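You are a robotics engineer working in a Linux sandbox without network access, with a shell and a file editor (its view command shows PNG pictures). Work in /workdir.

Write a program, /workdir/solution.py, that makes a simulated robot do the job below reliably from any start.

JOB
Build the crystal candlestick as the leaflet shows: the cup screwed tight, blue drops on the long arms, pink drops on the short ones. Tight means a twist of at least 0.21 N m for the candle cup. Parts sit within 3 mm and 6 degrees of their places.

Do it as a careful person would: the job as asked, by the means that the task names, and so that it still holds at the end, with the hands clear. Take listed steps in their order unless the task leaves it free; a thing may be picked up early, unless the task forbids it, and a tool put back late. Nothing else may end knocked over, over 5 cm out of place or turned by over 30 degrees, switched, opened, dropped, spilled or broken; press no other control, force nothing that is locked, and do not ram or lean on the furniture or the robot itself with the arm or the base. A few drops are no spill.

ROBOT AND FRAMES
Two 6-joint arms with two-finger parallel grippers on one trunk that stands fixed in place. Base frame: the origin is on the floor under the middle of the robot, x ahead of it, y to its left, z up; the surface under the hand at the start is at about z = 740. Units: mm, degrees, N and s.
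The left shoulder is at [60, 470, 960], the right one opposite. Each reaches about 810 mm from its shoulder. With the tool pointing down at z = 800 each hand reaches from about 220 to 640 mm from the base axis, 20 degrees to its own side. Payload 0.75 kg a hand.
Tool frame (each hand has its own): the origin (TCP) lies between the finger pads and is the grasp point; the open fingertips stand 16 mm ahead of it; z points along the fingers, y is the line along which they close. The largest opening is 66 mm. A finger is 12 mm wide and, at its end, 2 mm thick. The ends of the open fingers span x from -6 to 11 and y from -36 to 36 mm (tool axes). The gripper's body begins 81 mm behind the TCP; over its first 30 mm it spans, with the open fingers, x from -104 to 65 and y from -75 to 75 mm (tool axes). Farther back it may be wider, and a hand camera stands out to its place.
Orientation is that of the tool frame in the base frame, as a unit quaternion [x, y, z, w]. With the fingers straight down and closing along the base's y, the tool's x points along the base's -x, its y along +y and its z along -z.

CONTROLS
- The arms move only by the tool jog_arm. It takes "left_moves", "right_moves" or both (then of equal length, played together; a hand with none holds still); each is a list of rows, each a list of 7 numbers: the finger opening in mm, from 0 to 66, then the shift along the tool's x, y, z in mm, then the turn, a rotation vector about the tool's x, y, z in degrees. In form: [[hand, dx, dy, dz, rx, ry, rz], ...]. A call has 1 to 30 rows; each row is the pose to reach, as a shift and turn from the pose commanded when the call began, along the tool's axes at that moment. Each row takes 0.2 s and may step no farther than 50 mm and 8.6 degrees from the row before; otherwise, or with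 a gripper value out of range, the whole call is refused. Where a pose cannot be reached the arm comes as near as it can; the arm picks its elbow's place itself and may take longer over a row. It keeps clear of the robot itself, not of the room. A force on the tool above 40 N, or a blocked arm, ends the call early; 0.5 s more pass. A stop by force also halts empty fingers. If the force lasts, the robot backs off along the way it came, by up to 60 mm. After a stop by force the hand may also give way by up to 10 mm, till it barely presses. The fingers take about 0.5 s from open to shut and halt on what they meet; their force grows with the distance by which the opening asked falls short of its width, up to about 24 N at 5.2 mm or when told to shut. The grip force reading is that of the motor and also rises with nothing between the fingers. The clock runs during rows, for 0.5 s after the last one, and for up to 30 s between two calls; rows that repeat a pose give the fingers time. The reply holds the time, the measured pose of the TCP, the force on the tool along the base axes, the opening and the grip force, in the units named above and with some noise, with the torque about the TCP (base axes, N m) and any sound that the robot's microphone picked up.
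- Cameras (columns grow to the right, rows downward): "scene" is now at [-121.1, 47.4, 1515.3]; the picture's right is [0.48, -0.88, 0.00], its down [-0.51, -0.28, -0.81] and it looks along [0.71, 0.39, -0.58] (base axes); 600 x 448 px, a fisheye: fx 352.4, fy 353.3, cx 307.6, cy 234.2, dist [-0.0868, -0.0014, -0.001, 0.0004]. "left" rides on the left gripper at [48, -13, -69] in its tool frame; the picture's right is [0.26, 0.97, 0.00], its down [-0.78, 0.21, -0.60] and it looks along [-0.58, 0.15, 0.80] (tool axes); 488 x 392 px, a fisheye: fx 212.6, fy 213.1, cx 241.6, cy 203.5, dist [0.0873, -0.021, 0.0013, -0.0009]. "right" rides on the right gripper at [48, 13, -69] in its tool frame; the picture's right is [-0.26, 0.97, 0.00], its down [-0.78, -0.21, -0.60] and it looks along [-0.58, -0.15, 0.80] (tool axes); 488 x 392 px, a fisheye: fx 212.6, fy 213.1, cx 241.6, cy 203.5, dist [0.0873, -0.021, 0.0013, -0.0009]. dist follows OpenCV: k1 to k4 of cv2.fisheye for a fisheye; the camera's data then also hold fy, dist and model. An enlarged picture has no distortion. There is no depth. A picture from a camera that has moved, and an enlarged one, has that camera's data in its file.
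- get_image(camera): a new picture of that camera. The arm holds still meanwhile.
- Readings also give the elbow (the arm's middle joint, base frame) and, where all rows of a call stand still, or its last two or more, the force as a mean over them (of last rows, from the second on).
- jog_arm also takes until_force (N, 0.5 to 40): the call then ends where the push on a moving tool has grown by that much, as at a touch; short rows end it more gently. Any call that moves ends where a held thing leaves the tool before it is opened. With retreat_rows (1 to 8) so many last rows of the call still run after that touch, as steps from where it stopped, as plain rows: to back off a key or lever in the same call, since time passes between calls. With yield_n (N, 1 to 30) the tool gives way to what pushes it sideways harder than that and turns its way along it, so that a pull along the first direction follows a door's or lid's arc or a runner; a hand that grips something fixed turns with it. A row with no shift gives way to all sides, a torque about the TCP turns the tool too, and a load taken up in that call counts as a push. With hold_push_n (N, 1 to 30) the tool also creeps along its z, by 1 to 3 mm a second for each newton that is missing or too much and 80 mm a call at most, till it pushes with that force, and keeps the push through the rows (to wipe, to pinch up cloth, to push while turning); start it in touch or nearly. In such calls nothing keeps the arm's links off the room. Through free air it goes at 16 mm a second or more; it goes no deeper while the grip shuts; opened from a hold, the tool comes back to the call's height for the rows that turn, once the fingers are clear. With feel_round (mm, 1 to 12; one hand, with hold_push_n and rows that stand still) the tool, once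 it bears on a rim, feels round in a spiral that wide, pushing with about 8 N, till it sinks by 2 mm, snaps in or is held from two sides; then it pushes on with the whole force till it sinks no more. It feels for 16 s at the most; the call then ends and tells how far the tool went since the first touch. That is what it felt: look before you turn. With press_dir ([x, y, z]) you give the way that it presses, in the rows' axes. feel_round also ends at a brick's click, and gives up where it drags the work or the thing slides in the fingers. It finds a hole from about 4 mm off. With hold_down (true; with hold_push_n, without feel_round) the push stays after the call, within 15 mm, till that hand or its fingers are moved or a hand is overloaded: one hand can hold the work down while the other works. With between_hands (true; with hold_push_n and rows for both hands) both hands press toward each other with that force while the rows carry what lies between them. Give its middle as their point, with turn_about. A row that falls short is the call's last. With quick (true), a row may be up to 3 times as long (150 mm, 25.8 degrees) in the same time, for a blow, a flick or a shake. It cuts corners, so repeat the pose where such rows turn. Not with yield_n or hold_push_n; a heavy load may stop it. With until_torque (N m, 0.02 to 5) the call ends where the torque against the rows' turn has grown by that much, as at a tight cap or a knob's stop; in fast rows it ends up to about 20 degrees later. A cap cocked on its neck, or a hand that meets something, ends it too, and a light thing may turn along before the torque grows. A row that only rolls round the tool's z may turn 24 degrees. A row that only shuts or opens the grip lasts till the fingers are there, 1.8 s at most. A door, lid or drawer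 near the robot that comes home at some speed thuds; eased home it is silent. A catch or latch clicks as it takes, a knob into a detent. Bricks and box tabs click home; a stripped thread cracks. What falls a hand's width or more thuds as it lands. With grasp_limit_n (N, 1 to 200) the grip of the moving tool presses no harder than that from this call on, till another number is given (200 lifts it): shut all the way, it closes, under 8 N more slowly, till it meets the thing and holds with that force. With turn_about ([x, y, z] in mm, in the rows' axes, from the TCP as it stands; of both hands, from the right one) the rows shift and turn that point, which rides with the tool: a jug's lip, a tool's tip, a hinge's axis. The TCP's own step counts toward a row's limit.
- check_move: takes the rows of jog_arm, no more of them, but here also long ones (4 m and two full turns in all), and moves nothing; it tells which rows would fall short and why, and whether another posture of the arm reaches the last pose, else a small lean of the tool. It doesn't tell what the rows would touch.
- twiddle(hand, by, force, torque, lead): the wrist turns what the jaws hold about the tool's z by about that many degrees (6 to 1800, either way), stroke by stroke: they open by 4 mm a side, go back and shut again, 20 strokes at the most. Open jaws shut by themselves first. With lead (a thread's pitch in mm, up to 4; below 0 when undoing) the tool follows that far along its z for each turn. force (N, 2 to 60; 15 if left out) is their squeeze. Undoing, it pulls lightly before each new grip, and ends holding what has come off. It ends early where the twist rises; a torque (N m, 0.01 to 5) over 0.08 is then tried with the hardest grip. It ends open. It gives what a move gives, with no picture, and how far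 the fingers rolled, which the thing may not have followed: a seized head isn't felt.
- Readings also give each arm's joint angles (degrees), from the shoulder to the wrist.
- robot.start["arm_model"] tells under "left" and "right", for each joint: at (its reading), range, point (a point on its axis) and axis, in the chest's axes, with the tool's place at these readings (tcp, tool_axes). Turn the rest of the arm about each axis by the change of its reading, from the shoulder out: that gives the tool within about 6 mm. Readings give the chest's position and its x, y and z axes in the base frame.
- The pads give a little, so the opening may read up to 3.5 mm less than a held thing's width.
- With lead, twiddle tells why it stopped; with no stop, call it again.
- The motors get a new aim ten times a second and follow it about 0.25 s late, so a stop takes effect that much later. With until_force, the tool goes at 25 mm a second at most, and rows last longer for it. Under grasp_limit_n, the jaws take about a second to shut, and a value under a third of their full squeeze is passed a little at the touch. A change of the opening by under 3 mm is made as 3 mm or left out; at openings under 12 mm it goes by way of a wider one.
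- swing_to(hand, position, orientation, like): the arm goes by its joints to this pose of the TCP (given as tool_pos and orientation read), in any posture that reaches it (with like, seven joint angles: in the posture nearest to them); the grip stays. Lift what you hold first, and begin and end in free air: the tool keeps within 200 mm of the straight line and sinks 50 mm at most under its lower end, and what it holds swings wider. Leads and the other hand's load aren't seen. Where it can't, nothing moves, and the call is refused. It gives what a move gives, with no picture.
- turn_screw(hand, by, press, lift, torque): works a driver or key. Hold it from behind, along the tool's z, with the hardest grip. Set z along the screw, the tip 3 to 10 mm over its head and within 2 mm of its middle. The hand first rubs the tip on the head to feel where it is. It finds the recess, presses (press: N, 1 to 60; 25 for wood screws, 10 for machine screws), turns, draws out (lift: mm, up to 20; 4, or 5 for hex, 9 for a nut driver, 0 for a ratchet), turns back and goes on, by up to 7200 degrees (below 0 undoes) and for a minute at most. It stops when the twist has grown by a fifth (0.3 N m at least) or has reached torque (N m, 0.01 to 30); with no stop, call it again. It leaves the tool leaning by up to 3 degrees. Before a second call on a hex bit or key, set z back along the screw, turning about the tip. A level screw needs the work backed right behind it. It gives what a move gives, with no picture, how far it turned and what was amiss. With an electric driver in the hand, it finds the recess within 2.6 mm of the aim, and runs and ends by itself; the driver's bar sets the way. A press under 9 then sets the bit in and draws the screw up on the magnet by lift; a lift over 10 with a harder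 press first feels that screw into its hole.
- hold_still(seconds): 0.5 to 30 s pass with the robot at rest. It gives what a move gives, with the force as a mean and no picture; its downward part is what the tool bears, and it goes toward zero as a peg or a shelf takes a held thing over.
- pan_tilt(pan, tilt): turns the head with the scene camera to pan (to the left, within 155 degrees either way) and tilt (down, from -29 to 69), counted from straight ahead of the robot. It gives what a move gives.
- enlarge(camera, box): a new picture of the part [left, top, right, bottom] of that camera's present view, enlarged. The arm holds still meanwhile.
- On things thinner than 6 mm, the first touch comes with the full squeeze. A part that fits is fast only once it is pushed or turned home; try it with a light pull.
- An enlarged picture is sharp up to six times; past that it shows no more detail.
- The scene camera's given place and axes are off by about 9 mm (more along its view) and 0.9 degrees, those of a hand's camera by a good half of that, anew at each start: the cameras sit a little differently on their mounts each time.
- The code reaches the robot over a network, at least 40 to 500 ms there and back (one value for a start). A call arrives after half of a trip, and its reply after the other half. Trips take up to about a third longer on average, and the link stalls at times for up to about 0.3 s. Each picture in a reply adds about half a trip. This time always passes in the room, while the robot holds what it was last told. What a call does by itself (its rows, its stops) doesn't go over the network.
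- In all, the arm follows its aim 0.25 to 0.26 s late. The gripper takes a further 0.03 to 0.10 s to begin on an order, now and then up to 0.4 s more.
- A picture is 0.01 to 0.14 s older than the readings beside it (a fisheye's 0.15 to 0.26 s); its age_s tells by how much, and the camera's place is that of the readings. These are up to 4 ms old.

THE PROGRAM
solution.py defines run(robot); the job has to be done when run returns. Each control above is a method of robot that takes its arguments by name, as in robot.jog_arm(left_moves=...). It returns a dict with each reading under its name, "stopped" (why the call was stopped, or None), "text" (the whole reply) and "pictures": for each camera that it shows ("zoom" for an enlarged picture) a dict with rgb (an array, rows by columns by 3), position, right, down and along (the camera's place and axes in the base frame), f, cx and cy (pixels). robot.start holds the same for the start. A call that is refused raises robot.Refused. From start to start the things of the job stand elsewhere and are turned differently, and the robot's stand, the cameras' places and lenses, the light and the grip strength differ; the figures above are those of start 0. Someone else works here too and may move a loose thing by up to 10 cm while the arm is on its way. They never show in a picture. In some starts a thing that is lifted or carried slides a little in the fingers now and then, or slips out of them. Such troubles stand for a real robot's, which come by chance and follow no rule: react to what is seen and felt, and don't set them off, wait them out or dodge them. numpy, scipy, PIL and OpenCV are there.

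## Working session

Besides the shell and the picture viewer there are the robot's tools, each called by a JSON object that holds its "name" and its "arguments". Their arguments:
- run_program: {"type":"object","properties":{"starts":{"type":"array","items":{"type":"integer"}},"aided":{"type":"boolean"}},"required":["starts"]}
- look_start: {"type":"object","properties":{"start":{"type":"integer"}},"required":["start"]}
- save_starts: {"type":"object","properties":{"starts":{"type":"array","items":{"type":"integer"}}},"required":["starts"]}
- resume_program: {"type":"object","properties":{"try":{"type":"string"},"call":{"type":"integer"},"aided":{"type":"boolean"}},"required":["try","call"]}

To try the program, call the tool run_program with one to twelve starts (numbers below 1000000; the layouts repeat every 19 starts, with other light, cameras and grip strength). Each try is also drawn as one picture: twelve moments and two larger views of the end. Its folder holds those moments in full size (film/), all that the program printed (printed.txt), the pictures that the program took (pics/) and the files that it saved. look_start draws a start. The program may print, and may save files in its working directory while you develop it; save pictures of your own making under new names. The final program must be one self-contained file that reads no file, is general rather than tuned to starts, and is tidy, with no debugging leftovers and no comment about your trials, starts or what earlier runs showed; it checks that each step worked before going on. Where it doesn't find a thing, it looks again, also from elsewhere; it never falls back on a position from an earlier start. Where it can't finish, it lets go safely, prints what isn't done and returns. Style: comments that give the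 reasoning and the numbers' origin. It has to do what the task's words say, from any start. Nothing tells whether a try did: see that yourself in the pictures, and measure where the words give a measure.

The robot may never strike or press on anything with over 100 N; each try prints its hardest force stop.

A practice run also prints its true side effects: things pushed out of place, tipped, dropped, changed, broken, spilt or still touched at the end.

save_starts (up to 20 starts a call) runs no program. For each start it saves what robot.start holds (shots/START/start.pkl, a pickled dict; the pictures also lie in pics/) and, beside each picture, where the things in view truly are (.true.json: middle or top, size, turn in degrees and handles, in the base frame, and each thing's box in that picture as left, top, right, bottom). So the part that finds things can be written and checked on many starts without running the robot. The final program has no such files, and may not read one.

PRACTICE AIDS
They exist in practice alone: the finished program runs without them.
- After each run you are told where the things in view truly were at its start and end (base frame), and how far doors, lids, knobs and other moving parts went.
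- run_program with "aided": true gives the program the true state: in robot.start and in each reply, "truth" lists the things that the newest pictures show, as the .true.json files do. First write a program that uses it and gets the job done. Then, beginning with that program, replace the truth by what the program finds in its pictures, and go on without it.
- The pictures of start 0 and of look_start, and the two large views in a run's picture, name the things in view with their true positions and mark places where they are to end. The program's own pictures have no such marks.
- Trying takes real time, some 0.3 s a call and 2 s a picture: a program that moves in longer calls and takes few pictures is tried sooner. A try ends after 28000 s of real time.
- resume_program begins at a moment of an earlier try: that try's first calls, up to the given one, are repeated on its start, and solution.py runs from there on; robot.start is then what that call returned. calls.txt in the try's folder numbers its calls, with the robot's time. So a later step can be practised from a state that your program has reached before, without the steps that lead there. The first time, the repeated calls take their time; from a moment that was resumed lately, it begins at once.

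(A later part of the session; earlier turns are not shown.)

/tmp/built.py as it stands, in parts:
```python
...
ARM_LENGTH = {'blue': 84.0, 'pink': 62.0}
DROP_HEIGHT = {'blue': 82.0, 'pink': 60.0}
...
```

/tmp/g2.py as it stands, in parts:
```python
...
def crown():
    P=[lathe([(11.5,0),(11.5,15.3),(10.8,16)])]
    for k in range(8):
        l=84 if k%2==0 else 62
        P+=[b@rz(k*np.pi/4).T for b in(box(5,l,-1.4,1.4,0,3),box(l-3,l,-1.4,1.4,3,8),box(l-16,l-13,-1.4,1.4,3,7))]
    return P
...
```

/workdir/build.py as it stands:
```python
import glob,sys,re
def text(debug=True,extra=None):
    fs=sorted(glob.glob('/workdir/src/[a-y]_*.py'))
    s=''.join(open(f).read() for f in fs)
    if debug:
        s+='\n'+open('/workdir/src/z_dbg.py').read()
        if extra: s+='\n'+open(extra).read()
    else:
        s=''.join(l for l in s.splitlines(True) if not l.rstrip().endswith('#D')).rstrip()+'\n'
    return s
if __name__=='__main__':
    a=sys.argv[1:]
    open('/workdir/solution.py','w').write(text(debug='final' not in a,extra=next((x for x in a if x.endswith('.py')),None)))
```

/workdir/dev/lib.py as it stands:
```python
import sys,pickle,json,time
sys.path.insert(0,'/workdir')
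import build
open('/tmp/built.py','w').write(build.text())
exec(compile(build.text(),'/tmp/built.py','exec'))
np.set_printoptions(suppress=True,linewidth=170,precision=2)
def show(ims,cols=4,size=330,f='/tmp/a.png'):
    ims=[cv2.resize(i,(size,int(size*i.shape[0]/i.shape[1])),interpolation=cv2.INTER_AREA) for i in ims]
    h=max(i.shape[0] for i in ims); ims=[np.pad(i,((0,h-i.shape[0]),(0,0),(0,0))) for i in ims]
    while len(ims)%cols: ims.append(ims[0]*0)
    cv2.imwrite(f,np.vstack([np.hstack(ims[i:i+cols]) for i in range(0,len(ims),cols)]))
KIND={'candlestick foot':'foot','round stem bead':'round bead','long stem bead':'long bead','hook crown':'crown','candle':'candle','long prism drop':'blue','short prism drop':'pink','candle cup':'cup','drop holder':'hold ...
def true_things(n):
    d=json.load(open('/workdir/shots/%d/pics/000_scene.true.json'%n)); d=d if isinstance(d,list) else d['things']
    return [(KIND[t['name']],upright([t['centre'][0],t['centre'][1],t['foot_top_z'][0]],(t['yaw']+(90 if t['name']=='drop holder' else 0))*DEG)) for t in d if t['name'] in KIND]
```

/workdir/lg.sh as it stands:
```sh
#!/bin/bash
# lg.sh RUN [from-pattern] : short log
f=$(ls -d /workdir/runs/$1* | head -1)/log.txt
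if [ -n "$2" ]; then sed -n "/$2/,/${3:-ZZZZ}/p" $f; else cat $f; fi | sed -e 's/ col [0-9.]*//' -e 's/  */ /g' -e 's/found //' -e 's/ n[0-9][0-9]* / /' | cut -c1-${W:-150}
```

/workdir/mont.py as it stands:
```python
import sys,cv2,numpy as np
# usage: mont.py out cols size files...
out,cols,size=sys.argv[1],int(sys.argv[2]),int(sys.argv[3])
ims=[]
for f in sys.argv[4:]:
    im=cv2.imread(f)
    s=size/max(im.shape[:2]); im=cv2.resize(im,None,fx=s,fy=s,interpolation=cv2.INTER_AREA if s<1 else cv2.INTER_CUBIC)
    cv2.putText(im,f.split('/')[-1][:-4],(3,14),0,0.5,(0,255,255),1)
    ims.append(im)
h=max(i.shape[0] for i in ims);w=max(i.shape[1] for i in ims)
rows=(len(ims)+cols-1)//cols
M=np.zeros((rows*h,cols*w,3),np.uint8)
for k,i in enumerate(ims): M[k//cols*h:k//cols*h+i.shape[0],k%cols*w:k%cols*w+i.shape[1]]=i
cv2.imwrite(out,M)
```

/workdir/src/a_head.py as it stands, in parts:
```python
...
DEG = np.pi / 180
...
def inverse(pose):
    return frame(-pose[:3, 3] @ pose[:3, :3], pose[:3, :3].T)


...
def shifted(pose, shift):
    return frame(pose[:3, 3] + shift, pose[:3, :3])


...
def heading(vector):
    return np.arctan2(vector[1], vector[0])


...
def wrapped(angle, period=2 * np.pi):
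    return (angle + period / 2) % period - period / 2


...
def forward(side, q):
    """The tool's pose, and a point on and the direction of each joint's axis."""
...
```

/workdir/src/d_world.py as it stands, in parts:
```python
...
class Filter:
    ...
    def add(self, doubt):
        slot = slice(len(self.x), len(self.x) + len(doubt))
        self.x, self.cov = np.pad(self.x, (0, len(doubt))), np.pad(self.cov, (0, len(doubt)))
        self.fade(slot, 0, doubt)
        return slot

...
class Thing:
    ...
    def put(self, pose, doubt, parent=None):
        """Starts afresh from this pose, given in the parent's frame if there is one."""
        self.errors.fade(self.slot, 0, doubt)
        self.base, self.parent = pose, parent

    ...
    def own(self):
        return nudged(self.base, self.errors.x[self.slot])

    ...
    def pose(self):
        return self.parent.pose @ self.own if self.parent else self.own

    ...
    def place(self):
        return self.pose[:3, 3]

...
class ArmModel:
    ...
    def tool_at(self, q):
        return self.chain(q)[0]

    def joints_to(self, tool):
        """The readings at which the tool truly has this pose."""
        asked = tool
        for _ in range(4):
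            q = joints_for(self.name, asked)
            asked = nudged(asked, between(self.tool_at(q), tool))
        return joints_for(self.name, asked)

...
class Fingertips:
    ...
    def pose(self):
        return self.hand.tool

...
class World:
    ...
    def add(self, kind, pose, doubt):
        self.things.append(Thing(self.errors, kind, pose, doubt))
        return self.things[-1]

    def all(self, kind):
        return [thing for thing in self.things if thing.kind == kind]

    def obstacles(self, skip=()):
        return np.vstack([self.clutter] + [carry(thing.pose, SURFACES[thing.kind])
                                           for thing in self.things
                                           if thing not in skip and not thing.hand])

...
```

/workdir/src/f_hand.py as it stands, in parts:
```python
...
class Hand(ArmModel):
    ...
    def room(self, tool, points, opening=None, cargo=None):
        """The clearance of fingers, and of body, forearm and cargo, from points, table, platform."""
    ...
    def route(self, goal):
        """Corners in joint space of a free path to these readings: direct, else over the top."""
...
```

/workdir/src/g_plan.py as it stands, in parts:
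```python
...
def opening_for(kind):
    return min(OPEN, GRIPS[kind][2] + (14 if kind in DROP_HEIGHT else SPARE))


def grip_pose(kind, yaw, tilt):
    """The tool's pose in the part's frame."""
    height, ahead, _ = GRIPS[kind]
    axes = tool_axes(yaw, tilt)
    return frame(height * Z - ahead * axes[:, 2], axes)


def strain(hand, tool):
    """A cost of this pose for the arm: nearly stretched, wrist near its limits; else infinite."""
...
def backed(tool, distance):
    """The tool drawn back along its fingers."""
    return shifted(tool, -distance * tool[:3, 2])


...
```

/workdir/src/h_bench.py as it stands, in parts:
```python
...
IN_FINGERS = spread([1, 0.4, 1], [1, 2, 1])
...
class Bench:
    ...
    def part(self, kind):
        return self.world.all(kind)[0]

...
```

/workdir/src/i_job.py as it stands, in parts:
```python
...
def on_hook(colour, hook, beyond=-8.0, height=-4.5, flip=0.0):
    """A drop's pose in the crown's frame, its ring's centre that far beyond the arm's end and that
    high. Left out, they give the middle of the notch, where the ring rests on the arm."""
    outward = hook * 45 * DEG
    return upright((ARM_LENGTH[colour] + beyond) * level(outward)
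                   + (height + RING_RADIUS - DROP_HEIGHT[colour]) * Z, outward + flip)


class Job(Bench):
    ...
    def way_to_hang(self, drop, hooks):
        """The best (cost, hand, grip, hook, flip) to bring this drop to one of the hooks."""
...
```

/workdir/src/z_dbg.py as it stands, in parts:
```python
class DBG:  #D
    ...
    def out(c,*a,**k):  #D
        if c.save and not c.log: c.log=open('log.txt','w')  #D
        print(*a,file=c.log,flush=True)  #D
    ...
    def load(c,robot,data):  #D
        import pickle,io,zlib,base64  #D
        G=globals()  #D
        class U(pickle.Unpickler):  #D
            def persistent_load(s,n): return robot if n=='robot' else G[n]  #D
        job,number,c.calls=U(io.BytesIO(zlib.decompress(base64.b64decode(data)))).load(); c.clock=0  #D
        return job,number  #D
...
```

```bash
cd /workdir && cat >> dev/lib.py <<'EOF'
import zlib,base64,glob
class Fake:
    class Refused(Exception): pass
def ck(run,call):
    d=glob.glob('/workdir/runs/%s*'%run)[0]
    job,number=DBG.load(Fake(),base64.b64encode(zlib.compress(open('%s/ck%s.pkl'%(d,call),'rb').read())))
    return job
def pk(run,name): return pickle.load(open(glob.glob('/workdir/runs/%s*'%run)[0]+'/%s.pkl'%name,'rb'))
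EOF
cat > dev/t8.py <<'EOF'
exec(open('/workdir/dev/lib.py').read())
for run in ('022_start0','022_start5','022_start4','022_start3','022_start6'):
    print(run); last=None
    for f in pk(run,'fits'):
        t={u['name']:u for u in f['truth']}
        if f['n']>80 and 'candlestick foot' in t and f['kind']=='crown':
            u=t['candlestick foot']; c=t.get('candle cup',{'yaw':0})
            k=(tuple(u['centre']),u['yaw'],c['yaw'])
            if k!=last: print('  ',f['n'],f['cam'],u['centre'],u['yaw'],'cup',wrapped(c['yaw']-u['yaw'],360),'model yaw %.0f'%(heading(f['pose'][:,0])/DEG))
            last=k
EOF
python3 dev/t8.py; grep -h "turn by" runs/022*/log.txt
```

```text
022_start0
   82 left [369.0, 55.0, 817.0] 15.0 cup 107.0 model yaw 15
   87 left [369.0, 55.0, 817.0] 15.0 cup 167.0 model yaw 15
   88 left [369.0, 55.0, 817.0] 14.0 cup -132.0 model yaw 16
   89 left [369.0, 55.0, 817.0] 14.0 cup -59.0 model yaw 19
   90 left [369.0, 55.0, 817.0] 14.0 cup 1.0 model yaw 18
   91 left [369.0, 55.0, 817.0] 14.0 cup 103.0 model yaw 14
   97 right [369.0, 55.0, 817.0] 15.0 cup 90.0 model yaw 14
   109 left [372.0, 57.0, 817.0] -56.0 cup 83.0 model yaw -57
   119 left [371.0, 48.0, 817.0] -99.0 cup 82.0 model yaw -145
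   141 right [345.0, 52.0, 817.0] -131.0 cup 83.0 model yaw 174
   169 right [339.0, 43.0, 817.0] -143.0 cup 82.0 model yaw -132
022_start5
   81 left [319.0, 111.0, 817.0] -150.0 cup -134.0 model yaw 30
   87 right [319.0, 111.0, 817.0] -150.0 cup -146.0 model yaw 30
   90 right [318.0, 111.0, 817.0] -150.0 cup -146.0 model yaw 30
   91 right [318.0, 111.0, 817.0] -149.0 cup -147.0 model yaw 30
   95 left [318.0, 111.0, 817.0] -150.0 cup -83.0 model yaw 31
   96 left [318.0, 111.0, 817.0] -150.0 cup -30.0 model yaw 30
   97 left [318.0, 111.0, 817.0] -150.0 cup 31.0 model yaw 31
   98 left [318.0, 111.0, 817.0] -150.0 cup 97.0 model yaw 31
   99 left [318.0, 111.0, 817.0] -150.0 cup -149.0 model yaw 30
   105 right [318.0, 111.0, 817.0] -150.0 cup -165.0 model yaw 29
   117 left [320.0, 112.0, 817.0] 111.0 cup -170.0 model yaw -115
022_start4
   81 left [309.0, 37.0, 817.0] 75.0 cup 21.0 model yaw -15
   83 left [309.0, 37.0, 817.0] 74.0 cup 84.0 model yaw -16
   84 left [307.0, 36.0, 817.0] 72.0 cup 145.0 model yaw -18
   85 left [304.0, 35.0, 817.0] 69.0 cup -154.0 model yaw -21
   86 left [302.0, 35.0, 817.0] 68.0 cup -91.0 model yaw -23
   87 left [300.0, 35.0, 817.0] 66.0 cup 8.0 model yaw -25
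   93 right [300.0, 35.0, 817.0] 65.0 cup 3.0 model yaw -25
   112 left [299.0, 33.0, 817.0] -35.0 cup -6.0 model yaw -126
022_start3
   81 left [316.0, 119.0, 817.0] -77.0 cup 37.0 model yaw 12
   82 left [316.0, 119.0, 817.0] -77.0 cup 98.0 model yaw 13
   83 left [316.0, 120.0, 817.0] -77.0 cup 161.0 model yaw 12
   84 left [316.0, 121.0, 817.0] -76.0 cup -140.0 model yaw 14
   85 left [316.0, 121.0, 817.0] -76.0 cup -79.0 model yaw 14
   86 left [316.0, 121.0, 817.0] -76.0 cup 22.0 model yaw 13
   92 right [316.0, 121.0, 817.0] -76.0 cup 20.0 model yaw 13
   104 left [318.0, 123.0, 817.0] -141.0 cup 18.0 model yaw -51
   114 left [320.0, 124.0, 817.0] 124.0 cup 10.0 model yaw -147
   131 left [321.0, 125.0, 817.0] 55.0 cup 10.0 model yaw 144
   141 left [321.0, 125.0, 817.0] -48.0 cup 9.0 model yaw 41
   151 left [323.0, 127.0, 817.0] -129.0 cup 8.0 model yaw -40
022_start6
   82 left [307.0, 45.0, 817.0] 75.0 cup 130.0 model yaw -15
   84 left [307.0, 45.0, 817.0] 75.0 cup -173.0 model yaw -14
   85 left [307.0, 45.0, 817.0] 75.0 cup -113.0 model yaw -14
   86 left [307.0, 45.0, 817.0] 75.0 cup -43.0 model yaw -12
   87 left [306.0, 45.0, 817.0] 74.0 cup 13.0 model yaw -12
   88 left [306.0, 45.0, 817.0] 74.0 cup 122.0 model yaw -16
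   94 right [306.0, 45.0, 817.0] 74.0 cup 113.0 model yaw -16
   113 left [307.0, 45.0, 817.0] -25.0 cup 107.0 model yaw -116
   137 left [307.0, 46.0, 817.0] -93.0 cup 106.0 model yaw 176
   147 left [307.0, 43.0, 817.0] -171.0 cup 105.0 model yaw 98
== call 355 t 543 turn by 75.0
== call 395 t 611 turn by 90.0
== call 321 t 617 turn by 90.0
== call 364 t 707 turn by 120.0
== call 428 t 836 turn by 75.0
== call 472 t 923 turn by 105.0
== call 513 t 1009 turn by 90.0
== call 345 t 643 turn by 105.0
== call 372 t 593 turn by 135.0
== call 351 t 526 turn by 120.0
== call 443 t 669 turn by 75.0
== call 483 t 738 turn by 90.0
```

```bash
cd /workdir && cat > dev/t8.py <<'EOF'
exec(open('/workdir/dev/lib.py').read())
for run,t0,t1 in (('022_start0',618,640),('022_start5',603,620)):
    print(run)
    for m in pk(run,'moves'):
        if t0<m['clock']<t1: print('  ',m['side'],m['clock'],m['n'],'q6 %.1f aim %.1f'%(m['q'][5]/DEG,m['aim'][5]/DEG),forward(m['side'],m['q'])[0][:3,3],'F',m['F'],'T',m['T'],'w',m['w'])
job=ck('022_start1',glob.glob('/workdir/runs/022_start1/ck*')and sorted(int(f.split('ck')[-1][:-4]) for f in glob.glob('/workdir/runs/022_start1/ck*'))[-1])
t=job.part('long bead'); print(t.place); h=job.hands[1]; pts=job.world.obstacles([t])
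c=job.world.clutter; print('clutter back', [(y,c[abs(c[:,1]-y)<11][:,0].min()) for y in range(-300,300,60)])
for tilt in (10,20,30,40,50,60):
    row=[]
    for yaw in np.arange(-60,121,15):
        tool=t.pose@grip_pose(t.kind,yaw*DEG-t.yaw,tilt*DEG); T=[tool,backed(tool,50),shifted(tool,30*Z)]
        s=max(strain(h,x) for x in T); g=np.min([h.room(x,pts,opening_for(t.kind)) for x in T],0)
        row.append('%4.1f/%3.0f/%3.0f'%(min(s,9.9),*g))
    print(tilt,*row)
EOF
python3 dev/t8.py
```

```text
022_start0
   right 618.1 26 q6 -2.6 aim -2.6 [ 331.  -491.5 1050.4] F [7.5, -0.3, 2.8] T [0.05, -0.03, 0.01] w 33.8
   left 623.3 23 q6 0.1 aim 0.1 [367.4  48.5 970.1] F [-7.0, 10.1, -3.3] T [-0.06, -0.14, 0.04] w 49.8
   left 625.7 8 q6 -0.3 aim -0.1 [368.8  48.  917.7] F [0.7, -2.0, 3.5] T [0.13, 0.19, 0.0] w 49.8
   left 626.9 3 q6 44.4 aim 44.9 [367.5  49.5 914.6] F [3.2, -4.4, 2.7] T [0.14, 0.13, 0.02] w 49.8
   left 628.4 4 q6 45.0 aim 44.9 [366.9  50.5 915.1] F [4.4, -6.5, -2.9] T [-0.07, -0.01, 0.02] w 49.8
   left 629.4 2 q6 44.9 aim 44.9 [367.5  51.1 917.1] F [2.4, -3.0, -3.0] T [0.08, -0.04, -0.06] w 49.8
   left 630.4 2 q6 44.6 aim 44.8 [368.7  49.6 919.4] F [3.0, -3.1, -2.8] T [-0.08, -0.05, 0.01] w 49.8
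   left 631.4 2 q6 44.5 aim 44.5 [368.7  49.8 919.3] F [-2.5, 2.8, 0.7] T [-0.03, -0.04, 0.04] w 49.8
   left 632.3 2 q6 44.2 aim 44.4 [367.2  51.6 915.3] F [-6.5, 7.5, -1.2] T [-0.19, -0.12, -0.01] w 49.8
   left 633.7 4 q6 44.5 aim 44.2 [366.5  50.6 915.2] F [5.6, -7.7, 1.2] T [0.34, 0.08, 0.08] w 29.4
   left 637.5 16 q6 -1.3 aim -3.3 [367.4  51.8 916.2] F [2.2, -5.2, 4.4] T [0.12, 0.08, 0.26] w 27.5
022_start5
   left 606.2 20 q6 0.4 aim 0.3 [317.8 109.2 969.8] F [-5.3, 7.3, -0.4] T [0.17, 0.21, 0.0] w 49.9
   left 608.8 8 q6 0.1 aim 0.0 [318.3 111.4 914.9] F [0.7, -1.1, 3.8] T [0.23, 0.1, -0.02] w 49.9
   left 610.2 4 q6 67.0 aim 67.5 [317.8 111.9 913.3] F [-1.1, 1.4, 1.5] T [-0.06, -0.16, -0.01] w 49.9
   left 611.9 4 q6 67.5 aim 67.5 [317.4 112.5 913.4] F [-4.7, 5.2, -2.2] T [-0.09, -0.22, 0.01] w 49.9
   left 613.0 2 q6 67.4 aim 67.5 [318.9 112.  913.8] F [-5.8, 6.8, 0.0] T [-0.03, -0.07, 0.0] w 49.9
   left 614.0 2 q6 67.4 aim 67.4 [319.  111.9 914.1] F [1.2, -1.9, -5.0] T [-0.19, -0.06, 0.04] w 49.9
   left 615.0 2 q6 67.5 aim 67.4 [319.1 111.  916.1] F [-0.5, 0.5, -5.0] T [-0.16, -0.06, 0.03] w 49.9
   left 616.4 4 q6 67.6 aim 67.5 [319.6 111.3 916.4] F [-1.1, 1.9, -0.7] T [-0.4, -0.04, 0.02] w 30.0
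[ 626.01 -134.32  740.  ]
clutter back [(-300, np.float64(660.0)), (-240, np.float64(585.0)), (-180, np.float64(585.0)), (-120, np.float64(660.0)), (-60, np.float64(660.0)), (0, np.float64(660.0)), (60, np.float64(660.0)), (120, np.float64(660.0)), (180, np.float64(660.0)), (240, np.float64(675.0))]
10  9.9/ 10/-16  9.9/  8/-13  9.9/  2/-11  9.9/ -3/-13  9.9/ -5/-15  9.9/ -7/-20  9.9/-10/-12  9.9/-13/-12  9.9/-16/-14  9.9/-12/-14  9.9/ -9/-18  9.9/  1/-28  9.9/  3/-37
20  9.9/  9/ -9  9.9/  9/ -5  9.9/  6/ -4  9.9/ -2/ -8  9.9/ -1/-13  2.6/ -7/-14  1.8/-13/-11  2.5/ -8/-12  9.9/-12/-12  9.9/-17/-14  9.9/ -8/-26  9.9/ -4/-33  9.9/  1/-47
30  9.9/  7/  8  9.9/ 10/ 11  9.9/  6/ 11  9.9/  3/ -3  0.7/ -2/  1  0.2/ -4/ -4  0.0/-13/ -8  0.2/-12/-15  0.6/-14/-15  3.2/-14/-15  9.9/ -4/-26  9.9/ -2/-43  9.9/ -6/-57
40  9.9/  8/ 27  9.9/ 11/ 31  9.9/  6/ 18  1.7/  3/ -4  0.4/ -1/-11  1.4/ -1/ -9  2.8/-11/ -9  1.5/-12/-12  0.4/-14/-14  1.5/ -8/-16  9.9/ -3/-33  9.9/ -2/-57  9.9/-13/-58
50  9.9/  9/ 17  9.9/ 11/ 17  9.9/  7/ 17  1.6/  2/ -4  0.9/ -0/-21  4.7/ -1/-16  9.9/-12/-19  5.3/-10/-15  1.0/-12/-11  1.4/-13/-14  9.9/ -0/-35  9.9/ -2/-57  9.9/-16/-59
60  9.9/  8/ -0  9.9/ 10/ -0  9.9/  7/ -0  2.8/  2/ -7  3.4/-15/-34  9.9/ -2/-46  9.9/-11/-44  9.9/-16/-23  9.9/-11/-31  2.6/ -7/-31  9.9/  4/-32  9.9/ -4/-52  9.9/-17/-55
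```

```bash
cd /workdir && ls runs/022_start1/pics | head -8; grep -h "table from" runs/022*/log.txt runs/021*/log.txt; ls dev; python3 mont.py /tmp/m.png 2 600 $(ls runs/022_start1/pics/*zoom.png | head -2)
```

```text
000_left.json
000_left.png
000_right.json
000_right.png
000_scene.json
000_scene.png
002_scene.json
002_scene.png
table from 285.0 to [860. 690. 690. 700. 710. 720. 735. 740. 740.]
table from 215.0 to [800. 655. 585. 655. 655. 655. 670. 665. 780.]
table from 235.0 to [645. 650. 650. 655. 655. 685. 690. 690. 805.]
table from 225.0 to [655. 635. 655. 650. 650. 650. 650. 640. 765.]
table from 230.0 to [755. 680. 685. 685. 685. 685. 690. 685. 805.]
table from 225.0 to [765. 660. 640. 550. 600. 590. 760. 635. 635.]
table from 250.0 to [835. 675. 610. 690. 700. 710. 705. 695. 815.]
base0.py
geo.py
kin.py
lib.py
plot.py
see0.py
t1.py
t2.py
t3.py
t4.py
t5.py
t6.py
t7.py
t8.py
x_cap.py
x_cup.py
x_servo.py
x_survey.py
```

View /tmp/m.png

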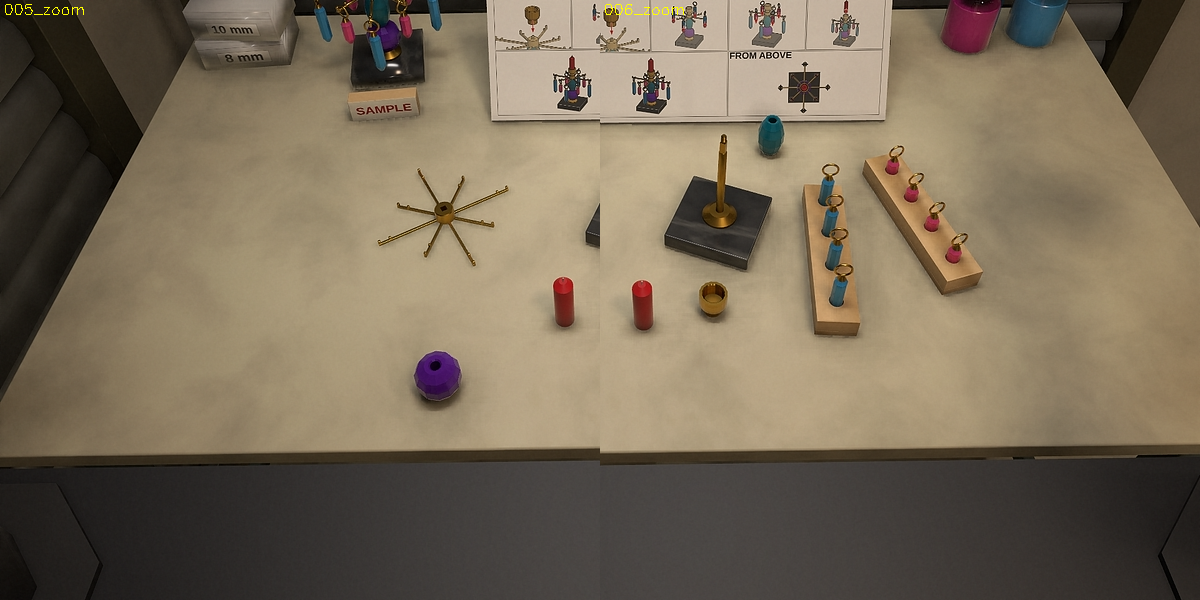

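```bash
cd /workdir && cat > dev/t8.py <<'EOF'
exec(open('/workdir/dev/lib.py').read())
for run,call,colour in (('022_start4',412,'pink'),('022_start0',441,'pink')):
    job=ck(run,call); crown=job.part('crown'); drops=job.world.all(colour)
    taken=[round(heading(d.own[:3,3])/(45*DEG))%8 for d in drops if d.built_in]
    hooks=[h for h in range(1,8,2) if h not in taken]
    drop=min((d for d in drops if not d.built_in),key=lambda d:d.place[0])
    cost,hand,grip,hook,flip=job.way_to_hang(drop,hooks); print(run,cost,hook,flip,crown.place)
    hand.q=hand.wanted=hand.joints_to(shifted(drop.pose@grip,32*Z)); drop.put(inverse(grip),IN_FINGERS,hand); hand.held=drop; hand.grip=0; hand.opening=19
    goal=hand.joints_to(crown.pose@on_hook(colour,hook,25,20,flip)@grip)
    path=hand.route(goal); pts=job.world.obstacles()
    for a,b in zip([hand.q]+path,path):
        print('leg',(b-a)/DEG)
        for s in np.linspace(0,1,9):
            t=hand.tool_at(a+s*(b-a)); print('   ',t[:3,3].round(),np.round(hand.room(t,pts,19,(colour,drop.own))))
EOF
python3 dev/t8.py
```

```text
022_start4 0.6258897741501103 7 3.141592653589793 [298.93  31.11 869.94]
leg [ 41.87   0.56 -26.52  -0.17  26.16  18.72]
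    [ 471. -227.  840.] [47. 10.]
    [ 453. -186.  855.] [60. 25.]
    [ 430. -147.  871.] [60. 33.]
    [ 403. -111.  887.] [60. 51.]
    [372. -77. 903.] [46. 49.]
    [336. -47. 919.] [27. 25.]
    [298. -21. 936.] [23.  4.]
    [257.   1. 953.] [33. 23.]
    [213.  18. 970.] [60. 34.]
leg [  0.     2.28   9.54  -0.11 -11.81   0.7 ]
    [213.  18. 970.] [60. 34.]
    [213.  18. 961.] [60. 29.]
    [213.  19. 952.] [58. 24.]
    [213.  19. 943.] [50. 20.]
    [213.  19. 935.] [41. 17.]
    [213.  19. 926.] [34. 17.]
    [213.  19. 917.] [31. 17.]
    [213.  18. 909.] [28. 17.]
    [213.  18. 900.] [26. 18.]
022_start0 0.4057479359993395 1 3.141592653589793 [371.13  43.51 869.8 ]
leg [ 29.13   4.4  -20.11  -0.1   15.65 -14.8 ]
    [ 458. -208.  840.] [47. 10.]
    [ 446. -179.  847.] [60. 17.]
    [ 432. -150.  854.] [45. 35.]
    [ 415. -123.  862.] [38. 23.]
    [396. -97. 869.] [41. 29.]
    [375. -72. 877.] [19. 25.]
    [352. -48. 884.] [3. 3.]
    [327. -26. 892.] [17. 16.]
    [300.  -6. 900.] [26. 18.]
```

```bash
cd /workdir && cat > dev/moved.py <<'EOF'
exec(open('/workdir/dev/lib.py').read())
# things that jumped on the table between fits without having been held
for d in sorted(glob.glob('/workdir/runs/%s*'%sys.argv[1])):
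    last={}; held=set(); out=[]
    for f in pickle.load(open(d+'/fits.pkl','rb')):
        if f['held']: held.add(f['kind'])
        hs=[u for u in f['truth'] or [] if u['name']=='drop holder']
        for u in f['truth'] or []:
            k=KIND.get(u['name'])
            if k in(None,'blue','pink') or k in held: continue
            if k=='holder':
                if 'H' not in last and len(hs)==2: last['H']=[np.array(h['centre']) for h in hs]
                if 'H' in last and min(np.linalg.norm(c-u['centre']) for c in last['H'])>6: out.append((f['n'],'holder',u['centre'])); last['H'].append(np.array(u['centre']))
                continue
            c=np.array(u['centre'])
            if k in last and np.linalg.norm(c-last[k][0])>4 and abs(c[2]-last[k][0][2])<3: out.append((f['n'],f['kind'],'->',k,(c-last[k][0])[:2],wrapped(u['yaw']-last[k][1],360)))
            last[k]=c,u['yaw']
    print(d[14:],*out)
EOF
python3 dev/moved.py 022; python3 dev/moved.py 021; W=120 ./lg.sh 022_start4 "" | head -50 | tail -36
```

```text
022_start0
022_start1
022_start3
022_start4
022_start5 (69, 'crown', '->', 'crown', array([ 74., -21.]), 4.0)
022_start6
021_start17 (64, 'cup', '->', 'cup', array([-66.,   9.]), 1.0)
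 fit#5 left fingers 0.98 mah 0.4 [ 0. 0. -0. 0.1 -0. -0. ] 
 fit#6 left foot 0.96 mah 2.0 [ 0.3 0.3 4.6 -0.5 -0.1 0.3] err [ 1.1 -5.5 -0.5] yaw -1 tilt 0/0
 fit#7 left blue row 0.94 mah 2.0 [-1.6 -0.3 -0.3 0. -0.3 0.2] 
 fit#8 left pink row 0.95 mah 1.0 [-0.9 -0.5 -2.1 0. 0. 0.1] 
 fit#9 left foot 0.92 mah 1.5 [-4. 1.3 0.2 0. -0.4 -0.1] err [ 0.1 -5.5 -0.5] yaw -0 tilt 0/0
 fit#10 left crown 0.93 mah 1.5 [ 0.8 -0.2 -0.6 -0.1 -0. -0. ] err [ 1.4 -6. -0. ] yaw -0 tilt 0/0
 fit#11 left long bead 0.89 mah 0.9 [ 4.3 -3.2 6.9 0.1 -0.9 0.2] err [ 3. -5.5 -0. ] yaw -28 tilt 0/0
 fit#12 left foot 0.99 mah 1.0 [-0.1 -1.7 0.9 0.1 -0.1 0.2] err [ 0.3 -5.7 -0.5] yaw -1 tilt 0/0
 fit#13 left blue row 1.00 mah 1.4 [-1.1 -0.1 -1.7 0.1 0. 0. ] 
 fit#14 left cup 0.94 mah 4.0 [-1.1 -0.1 -1.9 -0. -1. 0.2] err [-0. -6. 0.5] yaw 27 tilt 0/0
 fit#15 left crown 0.98 mah 0.4 [-0.4 0.2 -0.6 -0. 0. 0.1] err [ 0.9 -6. 0. ] yaw -0 tilt 0/0
 fit#16 left foot 1.00 mah 0.8 [-0.8 -0.2 1.5 -0.2 -0. 0. ] err [ 0.2 -5.7 -0.5] yaw -1 tilt 0/0
 fit#17 left long bead 0.80 mah 17.4 [-4.7 -2. 3.7 0.5 -1.2 0.3] err [ 1.6 -5.6 0.1] yaw -29 tilt 0/0
zeros [ 0.1 -0. -0. -0. 1.7 -0.4] camera [ 1.9 -0.6 5.6 -0.2 -0.2 0.2]
 fit#18 right fingers 0.95 mah 7.1 [-0.6 2.5 9. -0.4 0.1 0.1] 
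 fit#19 right blue row 0.93 mah 4.0 [ 3.7 4.2 7.8 -2.2 0.6 -3.1] 
 fit#20 right crown 0.91 mah 1.9 [-0.2 -3.2 -0.6 0.7 -0.3 -0.6] err [ 0.5 -4.2 -0.1] yaw -0 tilt 0/0
 fit#21 right cup 0.93 mah 0.3 [-0. 0.1 -0.6 -0. 0.1 -0.1] err [-0.4 -4.3 0.5] yaw 27 tilt 0/0
 fit#22 right fingers 0.86 mah 0.2 [-0. 0. 0.3 0. 0.1 0. ] 
 fit#23 right foot 0.99 mah 0.4 [ 1.9 0.1 -1.1 -0.1 0.3 0.1] err [-0.1 -4.5 -0.6] yaw -1 tilt 0/0
 fit#24 right pink row 0.95 mah 1.8 [ 1.4 1.1 -0.7 -0.2 -0. -0.1] 
 fit#25 right blue row 0.97 mah 2.8 [ 0.9 0.2 -2.7 0.1 0.2 0.1] 
 fit#26 right foot 0.97 mah 2.1 [ 1.9 1.2 1.6 -0.1 0.1 0.1] err [-0. -4.1 -0.6] yaw -1 tilt 0/0
 fit#27 right crown 0.99 mah 0.4 [-0.4 -0.3 -0.1 0.1 0. 0.1] err [ 0.2 -4.2 -0.1] yaw -0 tilt 0/0
 fit#28 right blue row 0.97 mah 3.8 [-0.4 -0.5 -2.2 0.1 -0. -0.1] 
 fit#29 right foot 0.99 mah 2.2 [ 1.1 -0.6 2.9 -0.1 0.2 0.2] err [ 0.1 -4. -0.6] yaw -1 tilt 0/0
 fit#30 right crown 0.99 mah 1.4 [-0. -0.9 0.6 0.1 0. -0. ] err [ 0.3 -4. -0.1] yaw -0 tilt 0/0
 fit#31 right cup 0.94 mah 0.5 [ 0.4 0.6 -1.2 -0.1 -0. -0.1] err [-0.5 -4.2 0.5] yaw 27 tilt 0/0
 fit#32 right blue row 0.95 mah 0.5 [ 0.6 0.6 0. -0.1 0.1 0. ] 
 fit#33 right foot 1.00 mah 1.1 [ 1.3 -0.5 1.3 -0. 0.1 -0. ] err [ 0.1 -4. -0.5] yaw -1 tilt 0/0
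 fit#34 right cup 0.94 mah 1.0 [-0.4 0.9 -3.5 -0.1 -0.2 -0. ] err [-0.5 -4.3 0.5] yaw 27 tilt 0/0
zeros [-0.8 -0.4 -0.1 2.9 1.3 0.3] camera [ 6.1 2.8 -5.7 0.2 0.4 0.1]
== call 57 t 94 MARK stand the foot within reach 1
site [310. 30. 740.] cost 1.8 left 506.1 right 559.0 []
== call 57 t 94 take foot left tilt 0.0
 fit#35 left foot 0.97 mah 0.4 [ 0.2 -0.9 0.7 -0. 0.1 0. ] err [-0.2 -3.6 -0.5] yaw -1 tilt 0/0
```

```bash
cd /workdir && cat > dev/t8.py <<'EOF'
exec(open('/workdir/dev/lib.py').read())
f=pk('022_start3','fits'); print(f[-1]['truth'][5])
for run in ('022_start3','022_start6'):
    print(run); last=None
    for f in pk(run,'fits'):
        T=f['truth']; ft=[u for u in T if u['name']=='candlestick foot']
        if not ft or f['kind']!='crown': continue
        ft=ft[0]; row={}
        for u in T:
            k=KIND.get(u['name'])
            d=np.array(u['centre'])-ft['centre']
            if k in DROP_HEIGHT and 820<u['centre'][2]<850 and np.hypot(*d[:2])<ARM_LENGTH[k]:
                row[round((heading(d)/DEG-ft['yaw'])/45)%8]='%4.1f/%d'%(np.hypot(*d[:2])-ARM_LENGTH[k]+8,u['tilt'])
        s=' '.join(row.get(i,'   -  ') for i in range(8))
        if s!=last and row: print(f['n'],f['cam'][0],s)
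        last=s
EOF
python3 dev/t8.py
```

```text
{'name': 'long prism drop', 'centre': [276.0, 68.0, 834.0], 'size': [14.0, 20.0, 82.0], 'yaw': 50.0, 'tilt': 2, 'foot_top_z': [793.0, 876.0]}
022_start3
99 r -0.6/3    -      -      -      -      -      -      -  
102 l -0.6/3    -      -      -      -      -    0.4/2    -  
104 l  0.7/3    -      -      -      -      -    0.7/2    -  
112 l  0.7/3    -    1.5/1    -      -      -    0.7/1    -  
114 l -0.5/2    -    1.7/2    -      -      -   -0.3/2    -  
126 r -0.5/2    -    1.7/2    -    1.9/3    -   -0.3/2    -  
129 l -0.5/2    -    1.7/2  0.9/3  1.9/3    -   -0.3/2    -  
131 l -0.5/2    -    1.1/2  0.1/3  1.7/3    -    0.8/2    -  
139 l -0.5/2    -    1.1/2  0.1/3  1.7/3 -0.2/1  0.0/2    -  
141 l -0.3/3    -    1.2/1  0.1/2  1.9/3 -0.9/2  0.5/2    -  
149 l -0.3/3    -    1.2/1  0.1/2  1.9/3 -0.9/2  0.5/2 -1.0/3
151 l -0.6/2    -    0.8/2  0.3/2  2.2/3 -0.7/2  0.8/2 -0.7/3
022_start6
101 r    -      -      -      -   -0.3/1    -      -      -  
108 r    -      -   -0.0/1    -   -0.3/1    -      -      -  
111 l    -      -   -0.0/1    -   -0.3/1    -    0.7/1    -  
113 l    -      -    0.1/2    -   -0.8/2    -    0.1/2    -  
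125 r  1.4/4    -    0.1/2    -    0.1/2    -    0.1/2    -  
132 r  1.4/3    -    0.1/2    -    0.1/2 -1.8/2  0.1/2    -  
135 l  1.4/3    -    0.1/2    -    0.1/2 -1.8/2  0.1/2  0.4/3
137 l  2.1/3    -   -0.9/2    -   -0.9/2 -2.3/2  0.1/2  0.5/3
145 l  2.1/3  0.6/1 -0.8/2    -   -0.9/2 -2.3/2  0.1/2  0.5/3
147 l  0.9/3 -0.2/2 -1.0/2    -   -0.0/2 -1.0/2  0.9/2  0.4/3
159 r  0.9/3 -0.2/2 -1.0/2 -1.6/4 -0.0/2 -1.0/2  0.9/2  0.4/3
```

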